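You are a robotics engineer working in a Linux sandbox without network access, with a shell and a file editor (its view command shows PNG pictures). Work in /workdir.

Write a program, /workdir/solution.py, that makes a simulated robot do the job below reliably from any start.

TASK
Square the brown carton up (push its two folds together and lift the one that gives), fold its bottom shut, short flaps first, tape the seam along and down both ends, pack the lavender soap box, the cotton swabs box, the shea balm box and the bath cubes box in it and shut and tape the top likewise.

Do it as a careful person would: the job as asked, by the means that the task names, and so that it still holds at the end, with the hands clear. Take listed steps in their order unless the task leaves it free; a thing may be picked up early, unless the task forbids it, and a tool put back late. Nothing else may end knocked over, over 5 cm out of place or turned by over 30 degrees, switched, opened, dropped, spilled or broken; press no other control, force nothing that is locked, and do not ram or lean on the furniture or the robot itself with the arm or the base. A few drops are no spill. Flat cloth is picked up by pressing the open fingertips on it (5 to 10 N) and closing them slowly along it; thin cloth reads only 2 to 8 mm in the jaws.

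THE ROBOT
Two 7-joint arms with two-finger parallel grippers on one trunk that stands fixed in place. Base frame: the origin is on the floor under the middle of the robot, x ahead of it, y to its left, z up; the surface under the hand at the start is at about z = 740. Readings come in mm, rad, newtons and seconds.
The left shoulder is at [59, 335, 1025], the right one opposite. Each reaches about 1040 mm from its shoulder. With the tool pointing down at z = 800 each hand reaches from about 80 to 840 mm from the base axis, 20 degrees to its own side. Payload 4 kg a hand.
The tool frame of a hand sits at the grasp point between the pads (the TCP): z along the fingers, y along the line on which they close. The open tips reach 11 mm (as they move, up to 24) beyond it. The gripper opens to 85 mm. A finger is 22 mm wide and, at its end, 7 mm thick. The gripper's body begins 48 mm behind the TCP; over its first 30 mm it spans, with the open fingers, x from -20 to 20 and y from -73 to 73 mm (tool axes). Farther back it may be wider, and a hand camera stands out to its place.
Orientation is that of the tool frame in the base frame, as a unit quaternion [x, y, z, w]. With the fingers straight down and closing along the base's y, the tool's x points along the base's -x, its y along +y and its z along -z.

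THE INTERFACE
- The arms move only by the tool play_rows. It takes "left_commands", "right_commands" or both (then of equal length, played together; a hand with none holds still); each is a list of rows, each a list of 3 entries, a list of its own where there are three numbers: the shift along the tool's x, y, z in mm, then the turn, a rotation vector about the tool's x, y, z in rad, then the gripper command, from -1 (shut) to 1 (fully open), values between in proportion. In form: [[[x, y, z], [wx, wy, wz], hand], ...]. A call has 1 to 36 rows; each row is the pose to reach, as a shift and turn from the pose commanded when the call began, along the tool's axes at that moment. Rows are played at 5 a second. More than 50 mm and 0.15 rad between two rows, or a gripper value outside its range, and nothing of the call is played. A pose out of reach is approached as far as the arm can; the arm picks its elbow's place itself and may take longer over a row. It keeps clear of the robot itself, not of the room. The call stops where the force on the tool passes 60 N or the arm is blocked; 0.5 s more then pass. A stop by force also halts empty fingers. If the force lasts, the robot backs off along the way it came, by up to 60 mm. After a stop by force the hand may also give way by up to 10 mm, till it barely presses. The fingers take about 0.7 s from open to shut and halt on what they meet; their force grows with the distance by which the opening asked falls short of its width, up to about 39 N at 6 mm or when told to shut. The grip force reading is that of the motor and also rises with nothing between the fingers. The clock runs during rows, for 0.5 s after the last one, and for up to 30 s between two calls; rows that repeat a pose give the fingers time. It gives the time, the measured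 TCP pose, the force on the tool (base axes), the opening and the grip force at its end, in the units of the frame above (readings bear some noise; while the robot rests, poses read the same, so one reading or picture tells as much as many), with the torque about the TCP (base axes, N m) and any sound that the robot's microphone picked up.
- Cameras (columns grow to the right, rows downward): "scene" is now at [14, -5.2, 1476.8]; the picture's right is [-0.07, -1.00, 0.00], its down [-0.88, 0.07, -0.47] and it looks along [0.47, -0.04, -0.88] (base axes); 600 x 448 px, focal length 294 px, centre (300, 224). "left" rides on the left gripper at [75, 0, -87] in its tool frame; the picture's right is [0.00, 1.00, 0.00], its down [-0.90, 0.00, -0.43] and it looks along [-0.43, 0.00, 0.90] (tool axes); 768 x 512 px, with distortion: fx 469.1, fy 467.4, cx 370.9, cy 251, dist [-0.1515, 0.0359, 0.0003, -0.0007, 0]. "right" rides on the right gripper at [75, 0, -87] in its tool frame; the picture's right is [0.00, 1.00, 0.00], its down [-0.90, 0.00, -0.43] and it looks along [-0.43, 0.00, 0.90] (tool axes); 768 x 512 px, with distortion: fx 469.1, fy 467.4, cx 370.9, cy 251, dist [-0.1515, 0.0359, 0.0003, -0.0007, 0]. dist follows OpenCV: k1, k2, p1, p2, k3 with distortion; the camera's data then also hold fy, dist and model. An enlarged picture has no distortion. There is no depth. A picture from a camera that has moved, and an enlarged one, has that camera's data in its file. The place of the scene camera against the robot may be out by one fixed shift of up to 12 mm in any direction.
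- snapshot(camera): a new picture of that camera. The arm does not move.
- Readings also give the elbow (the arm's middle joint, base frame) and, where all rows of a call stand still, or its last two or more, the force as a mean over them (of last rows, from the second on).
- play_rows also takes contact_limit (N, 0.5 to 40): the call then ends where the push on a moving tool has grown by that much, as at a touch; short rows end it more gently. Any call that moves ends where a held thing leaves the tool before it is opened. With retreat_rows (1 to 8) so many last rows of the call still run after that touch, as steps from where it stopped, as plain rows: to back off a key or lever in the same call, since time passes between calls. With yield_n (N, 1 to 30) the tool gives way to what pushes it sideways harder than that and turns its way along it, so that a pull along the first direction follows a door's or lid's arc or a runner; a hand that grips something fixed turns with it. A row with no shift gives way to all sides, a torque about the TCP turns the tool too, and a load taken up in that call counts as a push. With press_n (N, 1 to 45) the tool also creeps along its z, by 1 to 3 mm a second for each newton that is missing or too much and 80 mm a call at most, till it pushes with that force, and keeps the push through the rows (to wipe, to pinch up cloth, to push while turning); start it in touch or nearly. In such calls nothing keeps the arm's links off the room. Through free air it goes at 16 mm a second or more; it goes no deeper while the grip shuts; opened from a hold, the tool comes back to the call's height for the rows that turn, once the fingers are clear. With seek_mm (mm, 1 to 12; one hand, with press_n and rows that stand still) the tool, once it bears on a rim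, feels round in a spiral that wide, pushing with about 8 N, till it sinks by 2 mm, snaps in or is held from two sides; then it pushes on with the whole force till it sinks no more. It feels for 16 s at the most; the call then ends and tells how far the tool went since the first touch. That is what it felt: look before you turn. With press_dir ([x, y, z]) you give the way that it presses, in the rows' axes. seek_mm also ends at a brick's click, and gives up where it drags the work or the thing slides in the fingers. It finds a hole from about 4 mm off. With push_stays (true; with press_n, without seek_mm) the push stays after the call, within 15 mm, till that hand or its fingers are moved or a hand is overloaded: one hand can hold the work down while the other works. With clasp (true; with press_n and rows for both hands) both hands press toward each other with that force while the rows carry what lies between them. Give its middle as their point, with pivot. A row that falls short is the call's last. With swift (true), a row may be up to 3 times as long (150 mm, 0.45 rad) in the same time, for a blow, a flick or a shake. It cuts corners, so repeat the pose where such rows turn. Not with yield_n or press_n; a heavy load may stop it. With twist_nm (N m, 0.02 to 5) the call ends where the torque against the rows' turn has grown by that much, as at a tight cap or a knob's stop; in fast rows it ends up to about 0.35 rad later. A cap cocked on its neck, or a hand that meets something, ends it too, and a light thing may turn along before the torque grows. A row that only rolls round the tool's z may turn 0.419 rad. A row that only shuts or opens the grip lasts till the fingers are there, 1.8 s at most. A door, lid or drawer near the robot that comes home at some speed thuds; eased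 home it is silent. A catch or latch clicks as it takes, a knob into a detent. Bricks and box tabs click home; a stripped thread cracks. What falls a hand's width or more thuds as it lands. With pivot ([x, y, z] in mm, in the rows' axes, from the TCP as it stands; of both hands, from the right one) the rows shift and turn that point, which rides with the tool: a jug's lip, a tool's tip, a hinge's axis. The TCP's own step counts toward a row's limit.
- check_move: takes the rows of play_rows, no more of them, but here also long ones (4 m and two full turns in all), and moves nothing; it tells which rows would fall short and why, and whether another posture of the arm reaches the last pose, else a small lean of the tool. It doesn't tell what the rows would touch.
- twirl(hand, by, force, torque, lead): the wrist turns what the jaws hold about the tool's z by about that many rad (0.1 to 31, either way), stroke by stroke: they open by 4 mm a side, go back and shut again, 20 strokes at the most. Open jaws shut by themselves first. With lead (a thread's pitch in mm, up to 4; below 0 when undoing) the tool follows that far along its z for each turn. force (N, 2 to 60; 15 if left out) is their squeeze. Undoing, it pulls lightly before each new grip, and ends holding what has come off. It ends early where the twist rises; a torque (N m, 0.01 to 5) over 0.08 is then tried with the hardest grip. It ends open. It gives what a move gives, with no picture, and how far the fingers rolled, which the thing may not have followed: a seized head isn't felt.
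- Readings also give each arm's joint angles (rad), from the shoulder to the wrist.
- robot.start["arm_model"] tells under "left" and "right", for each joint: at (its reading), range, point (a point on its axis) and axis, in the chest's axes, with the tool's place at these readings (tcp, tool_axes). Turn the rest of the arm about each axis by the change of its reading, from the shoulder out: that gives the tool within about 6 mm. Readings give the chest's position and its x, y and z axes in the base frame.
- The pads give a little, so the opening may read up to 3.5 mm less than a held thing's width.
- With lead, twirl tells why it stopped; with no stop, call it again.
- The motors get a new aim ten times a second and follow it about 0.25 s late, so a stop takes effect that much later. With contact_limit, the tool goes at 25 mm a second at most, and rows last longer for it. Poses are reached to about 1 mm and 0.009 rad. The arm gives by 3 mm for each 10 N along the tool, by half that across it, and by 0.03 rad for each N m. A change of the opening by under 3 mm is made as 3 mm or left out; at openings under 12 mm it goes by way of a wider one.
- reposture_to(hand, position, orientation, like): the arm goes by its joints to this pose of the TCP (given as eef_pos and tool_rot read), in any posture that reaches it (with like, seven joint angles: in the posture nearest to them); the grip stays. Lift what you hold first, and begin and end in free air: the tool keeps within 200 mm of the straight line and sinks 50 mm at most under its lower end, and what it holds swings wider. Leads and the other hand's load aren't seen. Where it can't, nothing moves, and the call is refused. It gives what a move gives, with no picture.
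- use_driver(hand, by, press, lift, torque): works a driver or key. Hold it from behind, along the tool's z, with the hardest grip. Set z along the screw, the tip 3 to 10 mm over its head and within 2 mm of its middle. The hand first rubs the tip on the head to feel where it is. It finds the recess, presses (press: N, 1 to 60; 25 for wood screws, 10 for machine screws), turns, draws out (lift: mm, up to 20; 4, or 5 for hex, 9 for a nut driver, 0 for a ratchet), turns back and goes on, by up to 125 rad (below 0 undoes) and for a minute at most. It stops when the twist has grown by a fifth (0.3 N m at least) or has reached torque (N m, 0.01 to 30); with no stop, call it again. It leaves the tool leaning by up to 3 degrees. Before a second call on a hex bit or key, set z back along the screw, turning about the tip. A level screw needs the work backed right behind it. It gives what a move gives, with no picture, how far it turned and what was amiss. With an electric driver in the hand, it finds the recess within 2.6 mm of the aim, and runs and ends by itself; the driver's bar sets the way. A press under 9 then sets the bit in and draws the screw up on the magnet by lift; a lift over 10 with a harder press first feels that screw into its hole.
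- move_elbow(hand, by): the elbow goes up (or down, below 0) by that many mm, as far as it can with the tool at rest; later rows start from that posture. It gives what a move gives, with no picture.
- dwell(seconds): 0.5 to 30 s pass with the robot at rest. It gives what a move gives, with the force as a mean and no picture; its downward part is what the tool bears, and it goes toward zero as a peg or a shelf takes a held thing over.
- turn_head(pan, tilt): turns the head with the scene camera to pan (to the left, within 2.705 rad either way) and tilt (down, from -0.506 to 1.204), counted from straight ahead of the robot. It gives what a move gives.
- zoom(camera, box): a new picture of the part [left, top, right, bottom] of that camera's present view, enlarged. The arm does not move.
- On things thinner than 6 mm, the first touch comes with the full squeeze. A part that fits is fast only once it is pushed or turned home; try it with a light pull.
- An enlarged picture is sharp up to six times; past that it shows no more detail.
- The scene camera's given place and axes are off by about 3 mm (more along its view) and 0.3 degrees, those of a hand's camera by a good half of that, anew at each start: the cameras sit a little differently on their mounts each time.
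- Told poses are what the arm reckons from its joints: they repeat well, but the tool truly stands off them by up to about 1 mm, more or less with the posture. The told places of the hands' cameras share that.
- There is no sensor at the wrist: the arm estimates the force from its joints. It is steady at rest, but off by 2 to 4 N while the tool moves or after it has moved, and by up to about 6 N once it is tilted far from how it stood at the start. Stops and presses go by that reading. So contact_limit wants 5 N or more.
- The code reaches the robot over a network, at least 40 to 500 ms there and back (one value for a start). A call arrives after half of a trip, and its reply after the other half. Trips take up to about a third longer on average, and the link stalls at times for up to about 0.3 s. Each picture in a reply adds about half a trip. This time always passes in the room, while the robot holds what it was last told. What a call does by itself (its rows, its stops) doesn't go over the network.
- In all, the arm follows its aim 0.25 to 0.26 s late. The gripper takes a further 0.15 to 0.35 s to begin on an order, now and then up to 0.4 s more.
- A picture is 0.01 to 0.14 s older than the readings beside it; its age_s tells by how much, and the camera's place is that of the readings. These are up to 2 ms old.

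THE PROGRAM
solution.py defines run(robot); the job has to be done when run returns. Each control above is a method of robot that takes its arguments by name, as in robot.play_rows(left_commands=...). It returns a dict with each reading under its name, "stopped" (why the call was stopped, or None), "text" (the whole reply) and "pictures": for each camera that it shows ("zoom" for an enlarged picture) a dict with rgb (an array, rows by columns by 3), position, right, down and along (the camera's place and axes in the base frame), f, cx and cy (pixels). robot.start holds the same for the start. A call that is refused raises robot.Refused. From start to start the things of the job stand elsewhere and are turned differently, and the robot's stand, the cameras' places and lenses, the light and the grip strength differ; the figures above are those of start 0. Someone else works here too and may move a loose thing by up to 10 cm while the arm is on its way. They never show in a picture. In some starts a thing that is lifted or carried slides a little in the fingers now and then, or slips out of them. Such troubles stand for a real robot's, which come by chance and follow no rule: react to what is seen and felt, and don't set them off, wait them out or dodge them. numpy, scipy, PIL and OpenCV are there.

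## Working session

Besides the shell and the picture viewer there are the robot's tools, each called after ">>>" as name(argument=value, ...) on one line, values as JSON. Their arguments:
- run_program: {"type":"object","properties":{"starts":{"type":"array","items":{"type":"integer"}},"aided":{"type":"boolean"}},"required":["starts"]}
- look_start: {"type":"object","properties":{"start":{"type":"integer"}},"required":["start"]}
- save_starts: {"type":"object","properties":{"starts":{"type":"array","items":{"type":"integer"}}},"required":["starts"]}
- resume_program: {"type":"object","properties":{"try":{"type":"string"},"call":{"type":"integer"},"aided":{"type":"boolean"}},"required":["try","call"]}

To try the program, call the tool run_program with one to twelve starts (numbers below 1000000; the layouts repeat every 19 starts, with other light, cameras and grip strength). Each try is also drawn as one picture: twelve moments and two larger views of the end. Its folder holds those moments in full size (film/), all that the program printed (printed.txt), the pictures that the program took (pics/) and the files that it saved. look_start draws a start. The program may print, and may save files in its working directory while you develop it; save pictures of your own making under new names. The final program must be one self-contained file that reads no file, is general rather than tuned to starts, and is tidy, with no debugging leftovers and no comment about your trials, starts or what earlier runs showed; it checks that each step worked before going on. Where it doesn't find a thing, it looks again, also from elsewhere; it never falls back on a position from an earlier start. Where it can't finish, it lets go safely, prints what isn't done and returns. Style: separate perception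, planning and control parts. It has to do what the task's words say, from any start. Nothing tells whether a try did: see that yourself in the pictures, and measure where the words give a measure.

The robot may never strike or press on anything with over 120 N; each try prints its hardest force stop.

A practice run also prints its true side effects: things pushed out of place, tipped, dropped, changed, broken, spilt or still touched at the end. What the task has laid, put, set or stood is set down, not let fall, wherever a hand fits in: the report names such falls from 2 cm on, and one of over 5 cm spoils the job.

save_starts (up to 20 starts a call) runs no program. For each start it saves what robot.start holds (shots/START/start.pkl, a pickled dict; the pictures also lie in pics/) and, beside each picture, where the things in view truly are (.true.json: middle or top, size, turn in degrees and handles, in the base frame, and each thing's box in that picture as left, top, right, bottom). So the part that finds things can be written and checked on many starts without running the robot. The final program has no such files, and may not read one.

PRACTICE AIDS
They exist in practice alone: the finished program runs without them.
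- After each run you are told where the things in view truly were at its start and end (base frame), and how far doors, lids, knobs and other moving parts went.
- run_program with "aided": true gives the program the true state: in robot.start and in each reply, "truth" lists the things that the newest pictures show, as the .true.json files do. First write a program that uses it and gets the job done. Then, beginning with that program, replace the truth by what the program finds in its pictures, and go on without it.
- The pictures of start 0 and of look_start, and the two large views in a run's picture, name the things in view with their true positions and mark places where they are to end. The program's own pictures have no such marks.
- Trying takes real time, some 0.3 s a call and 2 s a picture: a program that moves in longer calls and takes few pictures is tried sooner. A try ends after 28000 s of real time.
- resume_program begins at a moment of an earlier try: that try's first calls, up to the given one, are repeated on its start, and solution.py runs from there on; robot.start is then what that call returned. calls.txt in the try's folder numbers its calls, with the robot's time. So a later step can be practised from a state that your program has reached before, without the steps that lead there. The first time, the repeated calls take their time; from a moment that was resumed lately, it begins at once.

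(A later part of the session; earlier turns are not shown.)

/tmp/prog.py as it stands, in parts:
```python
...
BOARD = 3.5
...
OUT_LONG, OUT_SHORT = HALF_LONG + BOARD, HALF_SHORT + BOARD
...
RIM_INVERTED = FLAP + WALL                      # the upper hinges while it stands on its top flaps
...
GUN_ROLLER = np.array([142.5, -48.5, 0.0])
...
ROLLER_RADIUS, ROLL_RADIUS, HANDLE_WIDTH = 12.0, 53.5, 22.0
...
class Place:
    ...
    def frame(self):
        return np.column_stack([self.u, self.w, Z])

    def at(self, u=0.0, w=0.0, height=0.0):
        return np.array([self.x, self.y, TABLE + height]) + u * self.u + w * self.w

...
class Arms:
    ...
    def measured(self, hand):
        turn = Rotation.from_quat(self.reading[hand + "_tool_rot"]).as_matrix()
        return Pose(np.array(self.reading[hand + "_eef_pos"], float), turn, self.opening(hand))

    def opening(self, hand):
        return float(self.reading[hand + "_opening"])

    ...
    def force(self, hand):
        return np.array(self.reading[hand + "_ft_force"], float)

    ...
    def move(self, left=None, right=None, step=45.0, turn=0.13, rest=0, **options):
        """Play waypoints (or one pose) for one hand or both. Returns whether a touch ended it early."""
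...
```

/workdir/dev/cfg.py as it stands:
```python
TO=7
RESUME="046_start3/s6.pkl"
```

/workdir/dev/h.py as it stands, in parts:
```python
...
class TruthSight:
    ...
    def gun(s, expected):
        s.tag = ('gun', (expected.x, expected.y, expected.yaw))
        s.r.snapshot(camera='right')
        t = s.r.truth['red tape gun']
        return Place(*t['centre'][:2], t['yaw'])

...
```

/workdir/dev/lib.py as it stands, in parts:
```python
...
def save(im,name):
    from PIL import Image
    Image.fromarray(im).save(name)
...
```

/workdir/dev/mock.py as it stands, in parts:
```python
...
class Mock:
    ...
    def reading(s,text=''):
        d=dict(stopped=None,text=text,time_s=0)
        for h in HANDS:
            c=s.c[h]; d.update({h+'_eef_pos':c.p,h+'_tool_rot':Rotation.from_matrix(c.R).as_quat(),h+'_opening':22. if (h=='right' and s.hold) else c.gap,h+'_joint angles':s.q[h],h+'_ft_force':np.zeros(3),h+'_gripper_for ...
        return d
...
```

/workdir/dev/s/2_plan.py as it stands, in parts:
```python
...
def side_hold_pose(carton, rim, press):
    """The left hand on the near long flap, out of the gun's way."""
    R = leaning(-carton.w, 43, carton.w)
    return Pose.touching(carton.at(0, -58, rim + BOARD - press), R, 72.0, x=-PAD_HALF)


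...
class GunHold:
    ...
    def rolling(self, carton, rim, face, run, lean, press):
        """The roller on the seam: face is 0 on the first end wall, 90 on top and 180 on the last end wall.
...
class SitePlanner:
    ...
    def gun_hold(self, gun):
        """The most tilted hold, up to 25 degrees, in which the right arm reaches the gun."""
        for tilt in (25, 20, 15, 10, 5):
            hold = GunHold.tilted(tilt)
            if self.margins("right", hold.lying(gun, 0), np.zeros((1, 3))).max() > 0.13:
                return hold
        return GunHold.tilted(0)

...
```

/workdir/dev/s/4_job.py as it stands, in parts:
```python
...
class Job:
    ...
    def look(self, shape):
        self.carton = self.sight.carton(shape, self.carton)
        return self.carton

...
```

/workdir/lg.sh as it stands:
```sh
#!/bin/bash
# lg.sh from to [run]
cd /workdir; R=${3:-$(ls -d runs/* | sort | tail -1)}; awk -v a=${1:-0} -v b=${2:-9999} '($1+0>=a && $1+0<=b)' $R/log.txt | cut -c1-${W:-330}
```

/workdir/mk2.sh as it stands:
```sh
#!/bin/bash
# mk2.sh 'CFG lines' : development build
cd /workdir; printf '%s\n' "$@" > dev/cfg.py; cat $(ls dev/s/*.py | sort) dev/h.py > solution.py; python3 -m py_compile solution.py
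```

```bash
cd /workdir && W=300 ./lg.sh 76 118 | sed 's/ q [-0-9.,]*//g; s/<tape:[0-9]*//' | cut -c1-190; ls runs/047_start3/film runs/047_start3/pics
```

```text
76 212s play take_gun:1045 |r 419,-539,923 e -0.2,0.1,-0.8 F 0,-1,0
77 0s snap take_gun:1046 BBF=43 FBF=48 LBF=86 RBF=86 FTF=1 LTF=0 BW=90 LW=89 RW=89 F[414.0, -25.0, 866.0] y-145.0 t90
78 214s move take_gun:1049 by -44 |r 419,-539,924 e -0.3,0.1,-0.3 F 1,-1,1
79 216s play take_gun:1049 |r 414,-535,824 e -0.9,0.3,-0.2 F -0,-0,2
80 217s play take_gun:1050 |r 415,-535,774 e -0.3,0.8,-0.5 F 0,0,1
81 220s play take_gun:1051 |r 415,-534,774 e -0.3,1.0,0.0 F 1,-1,1 op 22.0/40
82 223s play take_gun:1052 |r 414,-535,974 e -0.5,0.2,-0.3 F 1,-1,-4 op 22.0/41
83 225s play tape:1105 |r 437,-417,1162 e -0.6,0.5,0.0 F 1,-1,-4 op 22.0/40
84 0s zoom look:854 BBF=43 FBF=48 LBF=86 RBF=86 FTF=1 LTF=0 BW=90 LW=89 RW=89 F[414.0, -25.0, 866.0] y-145.0 t90
85 228s play lay_strip:1071 |l 350,-30,1005 e -0.7,-0.7,-0.1 F -1,-1,1
86 230s move lay_strip:1072 by 28 |l 351,-30,1006 e -0.1,-0.2,0.6 F -1,-1,1
87 234s play lay_strip:1074 |r 506,-61,1192 e 0.7,-0.1,-0.1 F -4,-0,-2 op 22.0/41
88 235s play lay_strip:1075 |l 415,-119,985 e 0.0,-0.2,-0.1 F -2,-0,1
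89 238s play lay_strip:1076 |l 415,-120,934 e 0.4,-1.0,7.4 F -0,0,13 op 73.5/5
90 242s play lay_strip:1077 |r 573,-13,1062 e -0.1,-0.2,-0.6 F -3,1,-2 op 22.0/41
91 244s play lay_strip:1078 |r 560,-23,1063 e 1.8,0.2,0.4 F 1,2,-3 op 22.0/41 ## heard: rip
92 247s play lay_strip:1079 |r 559,-24,1112 e 1.0,-0.3,0.9 F -2,1,-1 op 22.0/41
93 250s play lay_strip:1080 |r 540,-36,1117 e 0.9,0.2,0.2 F -2,1,-1 op 22.0/41
94 253s play lay_strip:1082 |r 511,-57,1120 e -0.0,-0.3,2.9 F -1,1,5 op 22.0/41 ## heard: rip, rip
95 254s play lay_strip:1083 |l 415,-120,950 e 0.0,0.0,0.0 F -0,0,0 ## stopped in row 3 (left hand): the held thing left the tool; the commanded pose is now the measured one
96 255s play lay_strip:1083 |l 415,-120,950 e -0.1,-0.4,0.1 F -0,0,0 |r 510,-56,1120 e -0.1,1.0,2.8 F -3,-0,4 op 22.0/41
97 256s play lay_strip:1084 |l 398,-94,980 e 0.2,0.4,0.3 F -2,2,-2
98 260s play lay_strip:1085 |l 422,-37,972 e -0.3,0.3,0.8 F -2,-1,-1
99 263s play lay_strip:1086 |l 423,-39,937 e 0.6,-1.5,8.5 F -1,2,18 op 73.5/5
100 269s play lay_strip:1087 |r 344,-175,1116 e 0.5,1.2,2.9 F -2,0,11 op 22.0/40 ## heard: rip, rip, rip, rip, rip
101 272s play lay_strip:1088 |r 253,-238,1057 e -2.3,0.6,0.7 F -8,-2,11 op 22.0/41
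102 276s play lay_strip:1090 |r 256,-236,981 e 0.4,1.9,-2.0 F -3,0,-1 op 22.4/41
103 278s play lay_strip:1093 |r 273,-225,998 e 0.7,1.8,-2.3 F -4,-0,-2 op 22.4/41
104 280s play lay_strip:1093 |r 282,-218,1005 e 0.9,1.7,-2.6 F -3,0,-2 op 22.4/40
105 282s play lay_strip:1093 |r 290,-212,1012 e -0.2,1.5,-1.7 F -5,-1,-2 op 22.4/41
106 284s play lay_strip:1093 |r 297,-207,1019 e -3.5,-0.3,-0.6 F -12,-7,2 op 22.4/41
107 287s play lay_strip:1096 |r 259,-235,1014 e 0.4,1.2,-2.8 F -3,1,-1 op 22.4/41
108 289s play lay_strip:1097 |r 258,-236,1124 e -0.2,0.5,-2.3 F -4,-0,-3 op 22.4/41
109 290s play lay_strip:1098 |l 423,-37,951 e 0.0,0.0,0.0 F -3,-1,-2 ## stopped in row 4 (left hand): the held thing left the tool; the commanded pose is now the measured one
110 291s play lay_strip:1098 |l 423,-37,953 e 0.4,0.1,-0.3 F -2,-0,-2 |r 259,-237,1126 e 0.5,-0.3,-0.3 F -4,0,-2 op 22.4/41
111 292s play lay_strip:1099 |l 405,-13,1023 e -0.0,-0.3,-0.4 F -1,0,0
112 295s play aside:847 |l 430,210,1035 e -0.3,-0.4,0.4 F -1,0,-1
113 302s play return_gun:1060 |r 415,-536,804 e 0.3,-0.8,0.3 F 1,-2,-4 op 22.0/41 ## heard: snap
114 305s play return_gun:1061 |r 416,-536,774 e 0.6,0.0,0.4 F 0,-3,-0 op 22.0/41
115 308s play return_gun:1062 |r 416,-535,774 e 0.5,0.4,0.4 F 1,-2,1
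116 310s play return_gun:1063 |r 416,-536,924 e 0.6,-0.2,0.5 F 0,-0,-0
117 314s play aside:847 |r 430,-520,1035 e 0.4,0.1,0.3 F -0,-1,0
118 0s zoom look:854 BBF=90 FBF=90 LBF=89 RBF=89 FTF=0 LTF=0 BW=90 LW=89 F[418.0, -23.0, 866.0] y-143.0 t90
runs/047_start3/film:
00_128s.png
01_135s.png
02_152s.png
03_160s.png
04_171s.png
05_200s.png
06_212s.png
07_238s.png
08_253s.png
09_269s.png
10_302s.png
11_314s.png

runs/047_start3/pics:
105_zoom.json
105_zoom.png
108_right.json
108_right.png
116_zoom.json
116_zoom.png
155_zoom.json
155_zoom.png
```

View /workdir/runs/047_start3/film.png

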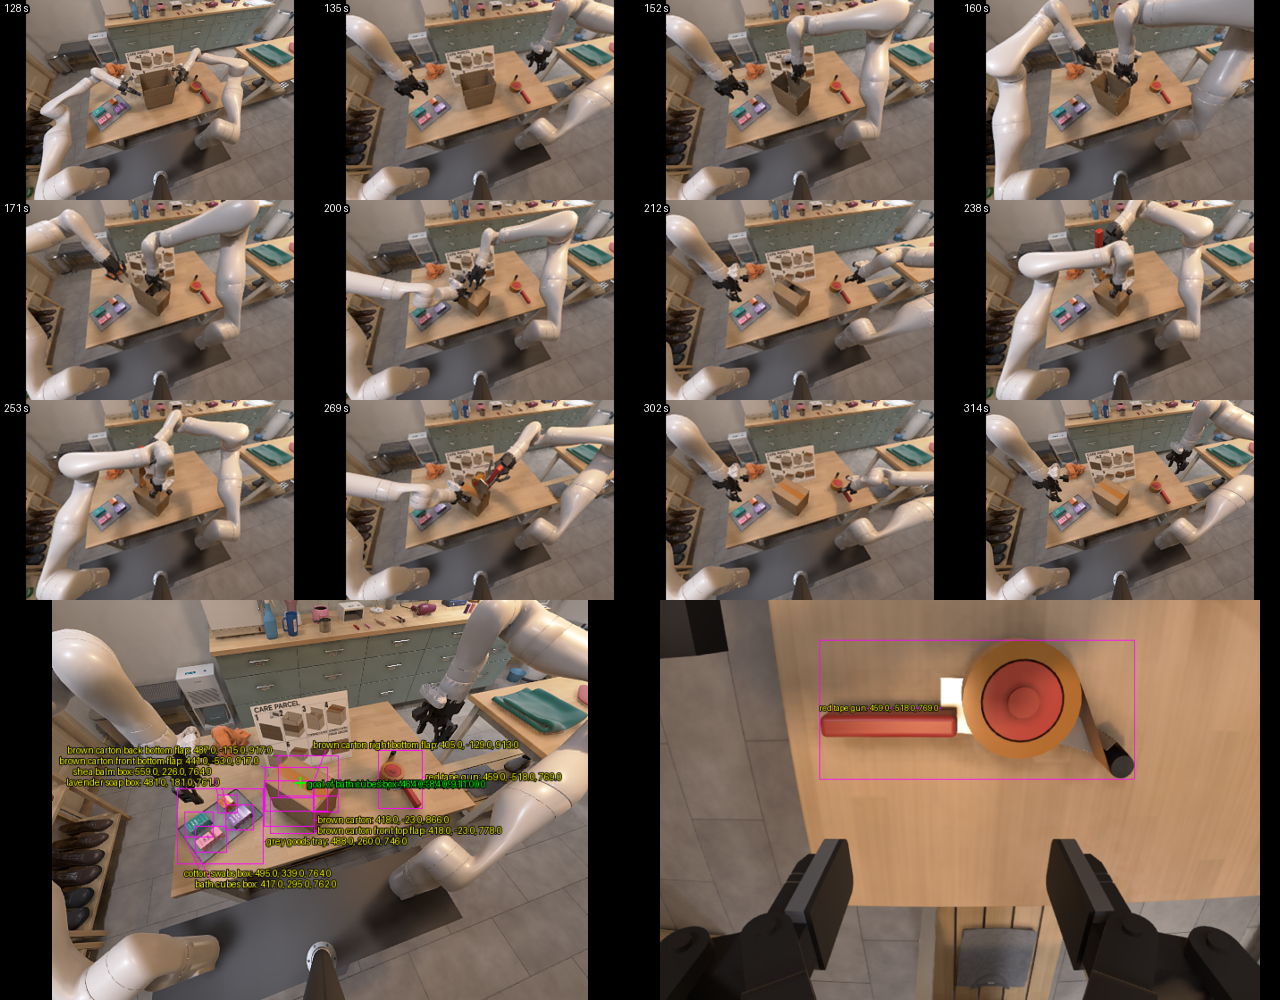

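```bash
cd /workdir && cat mont.py; python3 -c "
from PIL import Image
a=Image.open('runs/047_start3/pics/155_zoom.png'); b=Image.open('runs/047_start3/film/09_269s.png'); print(a.size,b.size)
b=b.crop((200,100,420,320)).resize((448,448),Image.LANCZOS)
o=Image.new('RGB',(a.size[0]+448,448)); o.paste(a,(0,0)); o.paste(b,(a.size[0],0)); o.save('/tmp/v.png')"; cat dev/e20.py; cat dev/tp.py | head -60
```

```text
import sys
from PIL import Image, ImageDraw
import glob
out=sys.argv[1]; cols=int(sys.argv[2]); sc=float(sys.argv[3]); fs=sys.argv[4:]
ims=[Image.open(f).convert('RGB') for f in fs]
w=int(max(i.width for i in ims)*sc); h=int(max(i.height for i in ims)*sc)
W=Image.new('RGB',(w*cols,h*((len(ims)+cols-1)//cols)))
for i,(f,im) in enumerate(zip(fs,ims)):
    im=im.resize((int(im.width*sc),int(im.height*sc)),Image.LANCZOS); ImageDraw.Draw(im).text((3,3),f.split('/')[-1],fill=(255,255,0))
    W.paste(im,((i%cols)*w,(i//cols)*h))
W.save(out)
(600, 448) (640, 400)
def run(robot):
    b=Bot(robot); C=b.mem['C']; cam=b.mem['cam']; s=-X; w=Y
    rp=lambda *a: roller_pose(C,s,*a)
    P1=20
    b.go(right=rp(90,-80,P1,6),step=2,hold=2); b.st('press','r')
    b.go(left=(b.p['left']+Z*70+Y*30,None,1),step=15)
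    RH=frame(rot(X,-45)@-Z,x=Y); H=C+w*50+11*RH[:,0]*-1-tip(.7)*RH[:,2]
    b.go(left=[(H+Z*60+Y*40,RH,0.7),(H+Z*30,)]); b.go(left=(H-Z*14,),step=6,hold=2); b.st('hold2')
    for d in (0,110):
        b.go(right=rp(90,d,P1,6),step=8,hold=2); b.st(d,'r'); print(heard(b))
    b.go(right=[rp(al,0,P1+40*(al-90)/90,6) for al in np.linspace(90.1,180,10)],step=30,ang=0.1,hold=2); b.st('corner','r'); print(heard(b))
    b.go(right=rp(180,60,60,6),step=6,hold=2); b.st('down'); print(heard(b))
    for psi in (52,46,42,38,34,30):
        b.go(right=rp(180,60,psi,6),step=6,hold=2); b.st(psi,'r'); print(heard(b))
        if 'snap' in str(heard(b)): break
    zoom_at(b,C+s*100,130,pic=cam)
    b.go(right=(b.p['right']+s*30+Z*40,),step=6); b.st('off','r'); print(heard(b))
    b.go(right=(b.p['right']+Z*80-Y*120,),step=10); b.st('off','r'); print(heard(b))
    b.go(left=(b.p['left']+Z*100+Y*200,None,1)); angles(b)
    save(zoom_at(b,C+s*30-Z*20,150,pic=cam)['rgb'],'/workdir/v/a.png')
def gun_grasp(c,yaw):
    a=np.radians(yaw); gx=A([np.cos(a),np.sin(a),0]); gy=np.cross(Z,gx)
    return A([c[0],c[1],775.])-45*gx-16.5*gy,frame(-Z,x=gx)
def roller_pose(C,s,al,d,psi,pre):
    """C top centre; al: 0 start wall..90 top..180 end wall; d: signed run along the face"""
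    a=np.radians(al); n=-np.cos(a)*s+np.sin(a)*Z; t=np.sin(a)*s+np.cos(a)*Z
    base=C+(-113.5*s if al<90 else 113.5*s if al>90 else 0)
    return gun_tool(base+d*t+(12-pre)*n,*gun_axes(s,psi))+(-1,)
```

View /tmp/v.png

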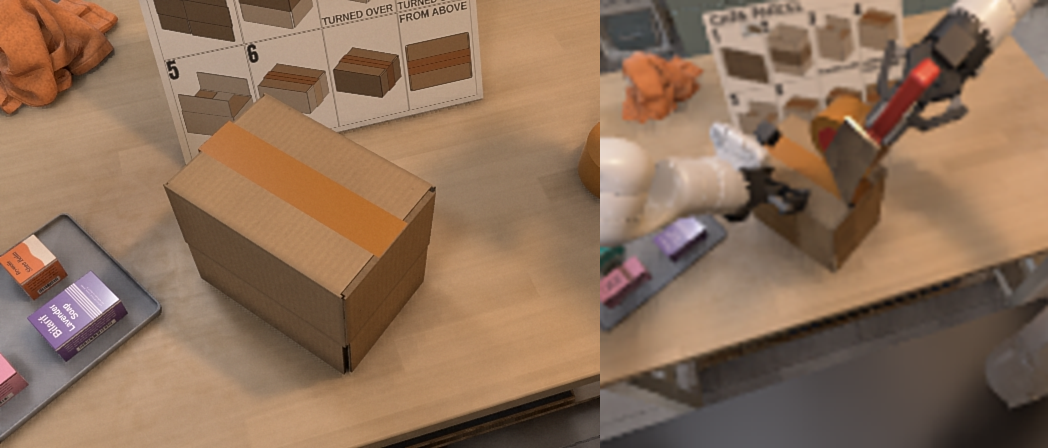

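```bash
cd /workdir
cat > dev/x1.py <<'EOF'
carton=job.look('inverted folded'); rim=RIM_INVERTED; hold=job.planner.gun_hold(job.gun); print(hold.R[:,2])
def R2(a,z,lean): return hold.rolling(carton,rim,90,OUT_LONG+a,lean,ROLLER_RADIUS-z)
arms.told['left']=side_hold_pose(carton,rim,13); arms.told['right']=R2(-3,6,20)
def st(tag):
    o,f=hold.gun(arms.measured('right')); r=o+f@GUN_ROLLER-carton.at(OUT_LONG,0,rim+BOARD)
    print(tag,'roller',carton.frame.T@r,'F',carton.frame.T@arms.force('right'),'T %.2f'%(np.array(arms.reading['right_torque'])@carton.w),arms.opening('right'),arms.sounds); arms.sounds.clear()
for w in ((0,7,20),(6,7,20),(12,5,22),(16,0,26),(16,-8,34),(16,-10,54),(8,-10,54),(3,-10,54),(3,-40,54),(3,-74,54),(3,-74,46),(4,-74,42),(5,-74,38),(6,-74,34)):
    arms.move(right=R2(*w),step=4,turn=0.08,rest=2); s=str(arms.sounds); st(w)
    if 'snap' in s: break
arms.move(right=R2(34,-64,42),step=6); arms.move(right=R2(34,45,42),step=20); arms.move(right=R2(120,145,42),step=20); st('off')
job.look('inverted')
EOF
./mk2.sh TO=6 'RESUME="046_start3/s6.pkl"' 'EXTRA="x1.py"'
```

```text
(no output)
```

>>> resume_program(try="047_start3", call=100, aided=true)

```text
start 3: the program ran to its end; ended at 311 s after 19 calls; force stops 0; side effects: care carton front bottom is still touched; picture: runs/048_start3/film.png
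truly, at the start (base frame, mm): brown carton middle [440.0, -125.0, 742.0], turned -90.0 degrees; lavender soap box middle [481.0, 181.0, 761.0], turned 29.0 degrees; brown carton inside top [395.0, -125.0, 818.0], turned -90.0 degrees; cotton swabs box middle [495.0, 339.0, 764.0], turned 29.0 degrees; shea balm box middle [559.0, 226.0, 764.0], turned 29.0 degrees; bath cubes box middle [417.0, 295.0, 762.0], turned 29.0 degrees; grey goods tray middle [488.0, 260.0, 746.0], turned 29.0 degrees; brown carton left wall middle [440.0, -90.0, 748.0], turned to 2.0 degrees (shut 90.0, open 0.0); brown carton left bottom flap middle [355.0, -90.0, 748.0], turned to 0.0 degrees (shut 90.0, open 0.0); brown carton left top flap middle [525.0, -90.0, 748.0], turned to 0.0 degrees (shut 90.0, open 0.0); brown carton front bottom flap middle [351.0, -125.0, 742.0], turned to 0.0 degrees (shut 90.0, open 0.0); brown carton front top flap middle [529.0, -125.0, 742.0], turned to 0.0 degrees (shut 90.0, open 0.0); brown carton back wall middle [440.0, -275.0, 751.0], turned to 178.0 degrees (shut 90.0, open 0.0); brown carton back bottom flap middle [351.0, -275.0, 751.0], turned to 0.0 degrees (shut 90.0, open 0.0); brown carton back top flap middle [529.0, -275.0, 751.0], turned to 0.0 degrees (shut 90.0, open 0.0); carton leaflet middle [770.0, -180.0, 873.0], turned -90.0 degrees
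truly, at the end (base frame, mm): brown carton middle [410.0, -8.0, 866.0], turned -148.0 degrees; lavender soap box middle [481.0, 181.0, 761.0], turned 29.0 degrees; brown carton inside top [451.0, -73.0, 911.0], turned -148.0 degrees; cotton swabs box middle [495.0, 339.0, 764.0], turned 29.0 degrees; shea balm box middle [559.0, 226.0, 764.0], turned 29.0 degrees; bath cubes box middle [417.0, 295.0, 762.0], turned 29.0 degrees; brown carton front bottom flap middle [430.0, -41.0, 917.0], turned to 90.3 degrees (shut 90.0, open 0.0); brown carton right bottom flap middle [388.0, -113.0, 913.0], turned to 90.0 degrees (shut 90.0, open 0.0); brown carton back bottom flap middle [475.0, -113.0, 941.0], turned to 51.2 degrees (shut 90.0, open 0.0); brown carton left bottom flap middle [513.0, -34.0, 913.0], turned to 90.0 degrees (shut 90.0, open 0.0); brown carton right wall middle [356.0, -133.0, 866.0], turned to 89.7 degrees (shut 90.0, open 0.0); brown carton back wall middle [491.0, -139.0, 866.0], turned to 90.3 degrees (shut 90.0, open 0.0); brown carton front top flap middle [411.0, -11.0, 778.0], turned to 3.7 degrees (shut 90.0, open 0.0); brown carton right top flap middle [356.0, -133.0, 781.0], turned to -0.0 degrees (shut 90.0, open 0.0); brown carton left top flap middle [545.0, -14.0, 781.0], turned to 0.0 degrees (shut 90.0, open 0.0); brown carton back top flap middle [491.0, -138.0, 778.0], turned to 0.7 degrees (shut 90.0, open 0.0)
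truly, parts that move: brown carton left wall turns from 90 (shut) to 0 (open) degrees: 2 at the start, 2 to 2 on the way, 2 at the end; brown carton left bottom flap turns from 90 (shut) to 0 (open) degrees: 0 at the start, 0 to 90 on the way, 90 at the end; brown carton left top flap turns from 90 (shut) to 0 (open) degrees: 0 at the start, 0 to 0 on the way, 0 at the end; brown carton front bottom flap turns from 90 (shut) to 0 (open) degrees: 0 at the start, 0 to 90.3 on the way, 90.3 at the end; brown carton front top flap turns from 90 (shut) to 0 (open) degrees: 0 at the start, 0 to 3.8 on the way, 3.7 at the end; brown carton back wall turns from 90 (shut) to 0 (open) degrees: 178 at the start, 90.1 to 178 on the way, 90.3 at the end; brown carton back bottom flap turns from 90 (shut) to 0 (open) degrees: 0 at the start, 0 to 89.2 on the way, 51.2 at the end; brown carton back top flap turns from 90 (shut) to 0 (open) degrees: 0 at the start, 0 to 1.8 on the way, 0.7 at the end
inverted folded: off [ -1.8 -17.8] -3.4 BBF=51 FBF=90 LBF=90 RBF=90 BTF=0 FTF=3 LTF=0 RTF=0 BW=90 RW=89
[ 0.4  0.  -0.9]
(0, 7, 20) roller [-0.4 21.7 -9.5] F [ 2.  -0.8  1.6] T -0.08 0.0 []
(6, 7, 20) roller [ 5.4 22.7 -9.4] F [ 3.1 -2.4  1.9] T 0.00 0.0 []
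(12, 5, 22) roller [ 12.3  23.4 -11.5] F [ 1.5 -1.6  1.7] T -0.07 0.0 []
(16, 0, 26) roller [ 16.1  23.4 -16.9] F [ 2.1 -2.7  3. ] T -0.10 0.0 []
(16, -8, 34) roller [ 16.7  23.3 -24.2] F [ 1.3 -2.   2.5] T -0.11 0.0 []
(16, -10, 54) roller [ 15.4  23.2 -26.6] F [ 2.3 -1.8  1.9] T -0.15 0.0 []
(8, -10, 54) roller [  7.9  22.9 -26.3] F [ 3.5 -1.5  3. ] T -0.21 0.0 []
(3, -10, 54) roller [  3.1  23.1 -26.2] F [ 3.8 -2.4  2.9] T -0.04 0.0 []
(3, -40, 54) roller [  3.   22.5 -56.8] F [ 2.9 -2.   2.6] T -0.07 0.0 []
(3, -74, 54) roller [  3.   23.3 -90.5] F [ 3.4 -2.6  3.4] T -0.15 0.0 []
(3, -74, 46) roller [  1.7  22.8 -90.1] F [ 3.5 -1.5  1.6] T -0.02 0.0 []
(4, -74, 42) roller [  3.9  23.5 -90.9] F [ 3.7 -2.   1. ] T 0.04 0.0 []
(5, -74, 38) roller [  3.8  22.7 -90.1] F [ 3.6 -2.   1.8] T -0.05 0.0 []
(6, -74, 34) roller [  6.2  22.8 -90.5] F [ 2.3 -2.7  2.3] T -0.10 0.0 []
off roller [119.6  28.7 128.1] F [ 2.9 -2.3  1.8] T -0.01 0.0 []
inverted: off [0. 0.] 0.0 BBF=51 FBF=90 LBF=90 RBF=90 BTF=0 FTF=3 LTF=0 RTF=0 BW=90 RW=89
```

```bash
cd /workdir && ls runs/048_start3/film; sed -n 70,104p runs/048_start3/calls.txt | cut -c1-150; echo; sed -n 74,84p runs/047_start3/calls.txt | cut -c1-150; tail -3 runs/047_start3/calls.txt | cut -c1-150
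```

```text
00_209s.png
01_222s.png
02_222s.png
03_235s.png
04_249s.png
05_249s.png
06_264s.png
07_264s.png
08_281s.png
09_297s.png
10_297s.png
11_311s.png
70 193.4 s play_rows
71 200.0 s play_rows
72 203.7 s play_rows
73 205.1 s play_rows
74 209.2 s play_rows
75 209.6 s zoom
76 212.1 s play_rows
77 212.4 s snapshot
78 214.1 s move_elbow
79 215.6 s play_rows
80 217.4 s play_rows
81 219.9 s play_rows
82 222.5 s play_rows
83 224.9 s play_rows
84 225.2 s zoom
85 227.8 s play_rows
86 229.4 s move_elbow
87 233.0 s play_rows
88 234.8 s play_rows
89 238.0 s play_rows
90 241.2 s play_rows
91 243.4 s play_rows
92 246.4 s play_rows
93 249.3 s play_rows
94 252.1 s play_rows
95 254.8 s play_rows
96 255.8 s play_rows
97 256.9 s play_rows
98 260.9 s play_rows
99 264.3 s play_rows
100 270.5 s play_rows
101 270.8 s zoom
102 272.4 s play_rows
103 274.0 s play_rows
104 276.0 s play_rows

74 209.2 s play_rows
75 209.6 s zoom
76 212.1 s play_rows
77 212.4 s snapshot
78 214.1 s move_elbow
79 215.6 s play_rows
80 217.4 s play_rows
81 219.9 s play_rows
82 222.8 s play_rows
83 225.2 s play_rows
84 225.5 s zoom
116 309.5 s play_rows
117 313.5 s play_rows
118 313.8 s zoom
```

View /workdir/runs/048_start3/film.png

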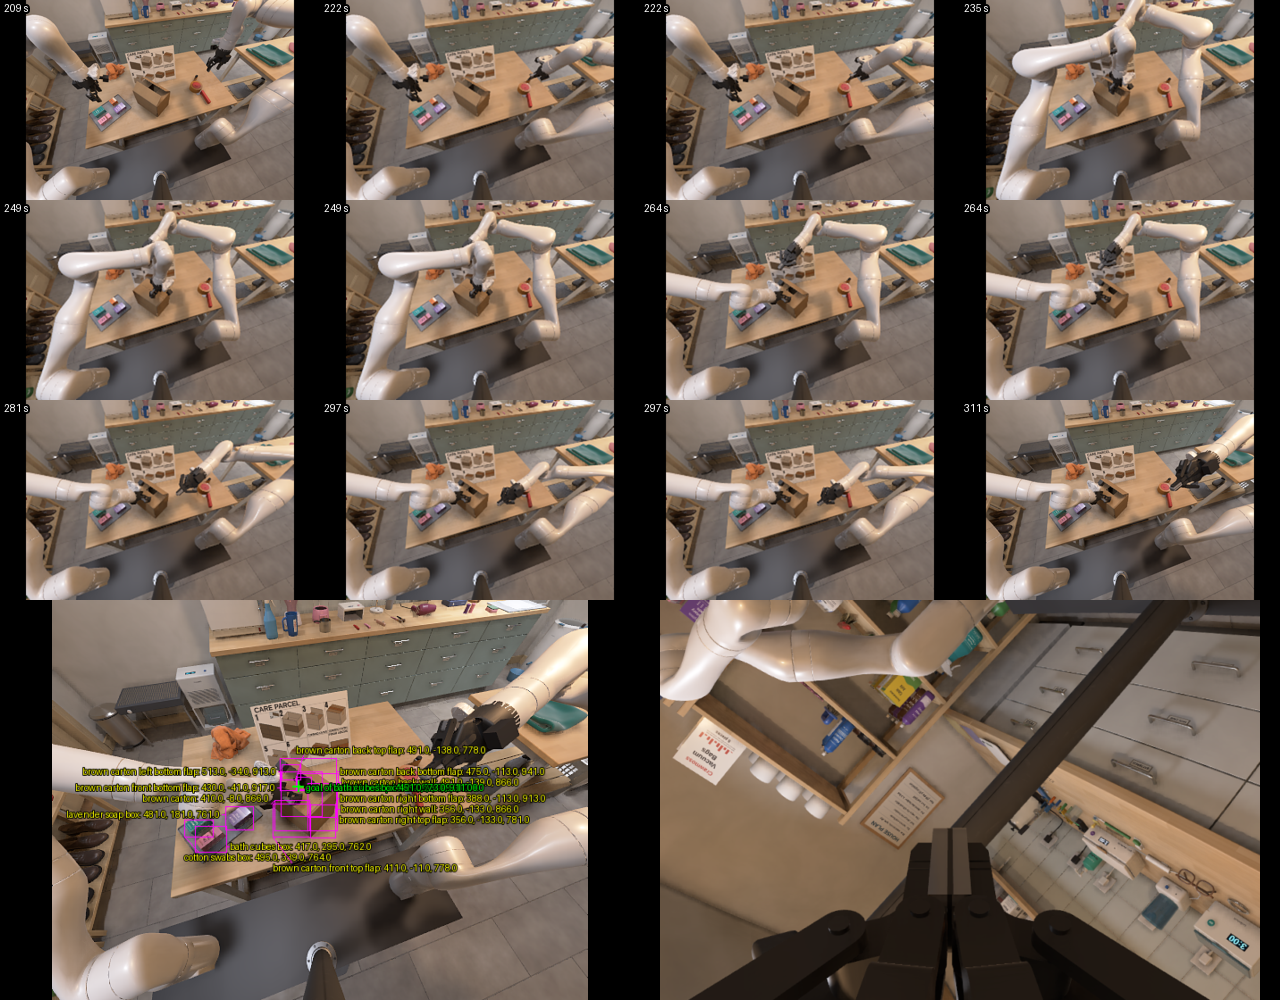

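```bash
cd /workdir && python3 -c "
from PIL import Image
fs=['048_start3/film/00_209s.png','048_start3/film/01_222s.png','048_start3/film/03_235s.png','047_start3/film/11_314s.png']
o=Image.new('RGB',(1280,320))
for i,f in enumerate(fs): o.paste(Image.open('runs/'+f).crop((340,110,470,240)).resize((320,320),Image.LANCZOS),(320*i,0))
o.save('/tmp/v.png')"; ls runs/048_start3 runs/036*; grep -n "slip\|left the tool" runs/036*/*.txt | head
```

```text
runs/036_start0:
calls.txt
film
film.png
pics
printed.txt
solution.py

runs/048_start3:
calls.txt
film
film.png
log.txt
pics
printed.txt
shot_076.pkl
shot_094.pkl
solution.py
```

View /tmp/v.png

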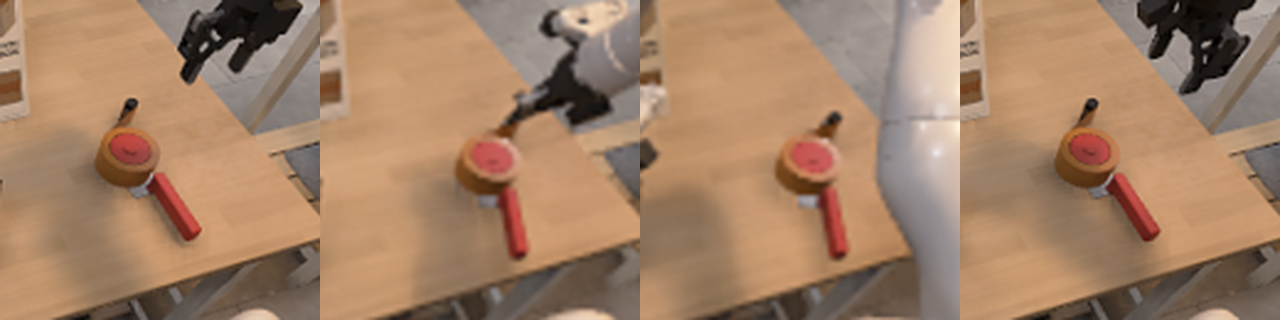

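```bash
cd /workdir
sed -i "s/arms.told\['right'\]=R2(-3,6,20)/arms.told['right']=hold.rolling(carton,rim,90,-78,FIRST_LEAN,5); assert arms.opening('right')>10; arms.move(right=R2(-6,7,20),step=8)/" dev/x1.py && ./mk2.sh TO=6 'RESUME="046_start3/s6.pkl"' 'EXTRA="x1.py"'
```

```text
(no output)
```

>>> resume_program(try="047_start3", call=99, aided=true)

```text
start 3: the program ran to its end; ended at 310 s after 20 calls; force stops 0; side effects: care carton front bottom is still touched; wp gun is still touched; picture: runs/049_start3/film.png
truly, at the start (base frame, mm): brown carton middle [440.0, -125.0, 742.0], turned -90.0 degrees; lavender soap box middle [481.0, 181.0, 761.0], turned 29.0 degrees; brown carton inside top [395.0, -125.0, 818.0], turned -90.0 degrees; cotton swabs box middle [495.0, 339.0, 764.0], turned 29.0 degrees; shea balm box middle [559.0, 226.0, 764.0], turned 29.0 degrees; bath cubes box middle [417.0, 295.0, 762.0], turned 29.0 degrees; grey goods tray middle [488.0, 260.0, 746.0], turned 29.0 degrees; brown carton left wall middle [440.0, -90.0, 748.0], turned to 2.0 degrees (shut 90.0, open 0.0); brown carton left bottom flap middle [355.0, -90.0, 748.0], turned to 0.0 degrees (shut 90.0, open 0.0); brown carton left top flap middle [525.0, -90.0, 748.0], turned to 0.0 degrees (shut 90.0, open 0.0); brown carton front bottom flap middle [351.0, -125.0, 742.0], turned to 0.0 degrees (shut 90.0, open 0.0); brown carton front top flap middle [529.0, -125.0, 742.0], turned to 0.0 degrees (shut 90.0, open 0.0); brown carton back wall middle [440.0, -275.0, 751.0], turned to 178.0 degrees (shut 90.0, open 0.0); brown carton back bottom flap middle [351.0, -275.0, 751.0], turned to 0.0 degrees (shut 90.0, open 0.0); brown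 carton back top flap middle [529.0, -275.0, 751.0], turned to 0.0 degrees (shut 90.0, open 0.0); carton leaflet middle [770.0, -180.0, 873.0], turned -90.0 degrees
truly, at the end (base frame, mm): brown carton middle [420.0, -23.0, 866.0], turned -144.0 degrees; lavender soap box middle [481.0, 181.0, 761.0], turned 29.0 degrees; brown carton inside top [466.0, -85.0, 911.0], turned -144.0 degrees; cotton swabs box middle [495.0, 339.0, 764.0], turned 29.0 degrees; shea balm box middle [559.0, 226.0, 764.0], turned 29.0 degrees; bath cubes box middle [417.0, 295.0, 762.0], turned 29.0 degrees; brown carton front bottom flap middle [443.0, -53.0, 917.0], turned to 90.0 degrees (shut 90.0, open 0.0); red tape gun middle [219.0, -256.0, 1200.0], turned 35.0 degrees; brown carton right bottom flap middle [406.0, -128.0, 913.0], turned to 89.7 degrees (shut 90.0, open 0.0); brown carton left bottom flap middle [525.0, -41.0, 913.0], turned to 89.7 degrees (shut 90.0, open 0.0); brown carton back bottom flap middle [489.0, -116.0, 917.0], turned to 90.0 degrees (shut 90.0, open 0.0); brown carton right wall middle [376.0, -151.0, 866.0], turned to 90.0 degrees (shut 90.0, open 0.0); brown carton back wall middle [511.0, -147.0, 866.0], turned to 90.0 degrees (shut 90.0, open 0.0); brown carton front top flap middle [420.0, -23.0, 778.0], turned to 0.7 degrees (shut 90.0, open 0.0); brown carton right top flap middle [375.0, -151.0, 782.0], turned to -0.0 degrees (shut 90.0, open 0.0); grey goods tray middle [488.0, 260.0, 746.0], turned 29.0 degrees
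truly, parts that move: brown carton left wall turns from 90 (shut) to 0 (open) degrees: 2 at the start, 2 to 2 on the way, 2 at the end; brown carton left bottom flap turns from 90 (shut) to 0 (open) degrees: 0 at the start, 0 to 89.8 on the way, 89.7 at the end; brown carton left top flap turns from 90 (shut) to 0 (open) degrees: 0 at the start, 0 to 0 on the way, 0 at the end; brown carton front bottom flap turns from 90 (shut) to 0 (open) degrees: 0 at the start, 0 to 90.1 on the way, 90 at the end; brown carton front top flap turns from 90 (shut) to 0 (open) degrees: 0 at the start, 0 to 1.9 on the way, 0.7 at the end; brown carton back wall turns from 90 (shut) to 0 (open) degrees: 178 at the start, 90 to 178 on the way, 90 at the end; brown carton back bottom flap turns from 90 (shut) to 0 (open) degrees: 0 at the start, 0 to 90.1 on the way, 90 at the end; brown carton back top flap turns from 90 (shut) to 0 (open) degrees: 0 at the start, 0 to 2.6 on the way, 1.2 at the end
inverted folded: off [-0.8  0.6] 0.0 BBF=90 FBF=90 LBF=89 RBF=89 BTF=2 FTF=0 RTF=0 BW=90 RW=89
[ 0.4  0.  -0.9]
(0, 7, 20) roller [ 2.3 -3.2  4.9] F [ 5.7 -1.  -0.9] T -0.41 22.0 ['heard: rip, rip, rip, rip, rip']
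(6, 7, 20) roller [ 4.  -3.3  6. ] F [ 2.4 -1.2 -2.1] T -0.25 22.0 []
(12, 5, 22) roller [11.  -3.4  3. ] F [ 1.3 -2.4 -2.3] T -0.36 22.0 []
(16, 0, 26) roller [15.6 -2.3 -1.7] F [ 2.1 -2.5 -1.8] T -0.35 22.0 []
(16, -8, 34) roller [13.9 -3.  -9.2] F [ 1.6 -1.9 -1.4] T -0.41 22.0 []
(16, -10, 54) roller [ 13.8  -3.1 -11.3] F [ 2.2 -3.2 -1.3] T -0.57 22.0 []
(8, -10, 54) roller [ 10.3  -4.  -13.9] F [ 7.4 -2.4 -1.1] T -1.05 22.0 ['heard: rip']
(3, -10, 54) roller [  8.5  -4.8 -15.5] F [11.1 -2.5 -0.9] T -1.47 22.4 []
(3, -40, 54) roller [  8.1  -4.8 -46. ] F [ 9.5 -3.  -0.5] T -1.42 22.4 ['heard: rip, rip']
(3, -74, 54) roller [  8.1  -5.  -79.7] F [11.3 -2.7 -1.3] T -1.43 22.4 []
(3, -74, 46) roller [  6.9  -5.3 -76.2] F [12.8 -1.9 -0.5] T -0.83 22.4 []
(4, -74, 42) roller [ 10.4  -6.3 -75.8] F [17.6 -1.3  2.5] T -0.75 22.4 []
(5, -74, 38) roller [ 12.7  -7.2 -74.9] F [18.8 -0.7  5.5] T -0.93 22.4 []
(6, -74, 34) roller [ 14.5  -7.6 -73.6] F [21.9  1.   9.1] T -0.99 22.4 []
off roller [119.   -3.9 142.8] F [ 2.2 -3.1 -3.5] T -0.35 22.4 ['heard: snap']
inverted: off [-7.5 -0.1] 0.8 BBF=90 FBF=90 LBF=89 RBF=89 BTF=1 FTF=0 RTF=0 BW=90 RW=90
```

```bash
cd /workdir && cut -c1-220 runs/040_start0/printed.txt | sed -n 4,30p; W=400 ./lg.sh 91 96 | sed 's/ q [-0-9.,]*//g'; ls runs/049_start3/pics runs/040_start0/pics; python3 mont.py /tmp/v.png 2 1 $(ls runs/049_start3/pics/*zoom.png | tail -1) $(ls runs/040_start0/pics/*zoom.png | tail -1)
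```

```text
[0] 218.1 |r 407,-269,1117 e 0.2,1.2,3.1 F 2.4,-0.6,6.7 op 22.0 39.0
['heard: rip, rip']
[110] 221.9 |r 296,-269,1117 e -0.5,0.9,3.2 F 1.3,-0.3,6.0 op 22.0 38.5
['heard: rip, rip']
[corner] 225.0 |r 172,-269,1042 e -2.5,0.8,0.1 F -2.8,0.4,-2.5 op 22.0 38.9
['heard: rip']
[down] 229.1 |l 441,-212,937 e 0.9,-2.5,9.8 F -2.3,1.7,14.9 op 73.1 4.0 |r 173,-269,982 e -1.4,0.8,-0.5 F -2.4,-0.9,-3.4 op 22.0 38.7
['heard: rip']
[52] 231.2 |r 192,-270,1001 e -1.1,0.1,-0.3 F -2.5,0.6,-4.7 op 22.0 38.9
[]
[46] 233.0 |r 208,-270,1014 e -0.7,-0.1,-0.2 F -1.7,-0.1,-5.1 op 22.0 38.6
[]
[42] 234.6 |r 218,-270,1021 e -1.2,-0.1,-0.2 F -3.4,-0.6,-4.9 op 22.0 38.8
['heard: snap']
[off] 237.2 |r 189,-270,1061 e -0.4,0.0,-0.3 F 1.0,-0.6,-5.0 op 22.0 38.9
[]
[off] 240.9 |r 188,-390,1141 e -0.8,0.0,-0.3 F 1.2,-0.5,-5.7 op 22.0 38.6
[]
     BBF=90 FBF=90 LBF=90 RBF=90 BTF=1 LTF=0 BW=92 LW=87 [[438.0, -353.0, 866.0], 0.0, 90]
91 303s play  |r 293,-208,1021 e -8.2,0.6,1.3 F -17,-14,9 op 22.4/41
92 306s play  |r 259,-235,1015 e -1.2,4.0,-2.5 F -2,1,-1 op 22.4/40
93 308s play  |r 258,-235,1124 e -2.1,3.5,-1.9 F -3,-0,-4 op 22.4/41 ## heard: snap
94 310s play  |r 187,-285,1223 e -2.6,3.6,-2.9 F -4,1,-4 op 22.4/41
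95 0s zoom look:854 BBF=90 FBF=90 LBF=89 RBF=89 BTF=1 FTF=0 RTF=0 BW=90 RW=90 F[420.0, -23.0, 866.0] y-144.0 t90
runs/040_start0/pics:
116_zoom.json
116_zoom.png
130_zoom.json
130_zoom.png
134_scene.json
134_scene.png
135_zoom.json
135_zoom.png

runs/049_start3/pics:
136_zoom.json
136_zoom.png
158_zoom.json
158_zoom.png
```

View /tmp/v.png

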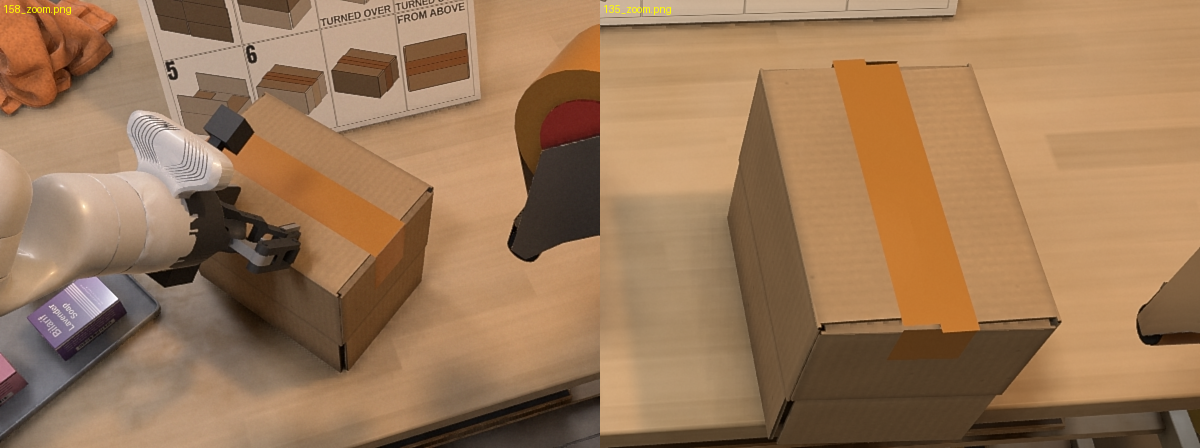

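```bash
cd /workdir && python3 -c "
from PIL import Image
a=Image.open('runs/047_start3/pics/155_zoom.png').crop((150,0,500,170)).resize((1050,510),Image.LANCZOS); a.save('/tmp/v.png')"; ls v | head -50
```

```text
a.png
all.png
b.png
```

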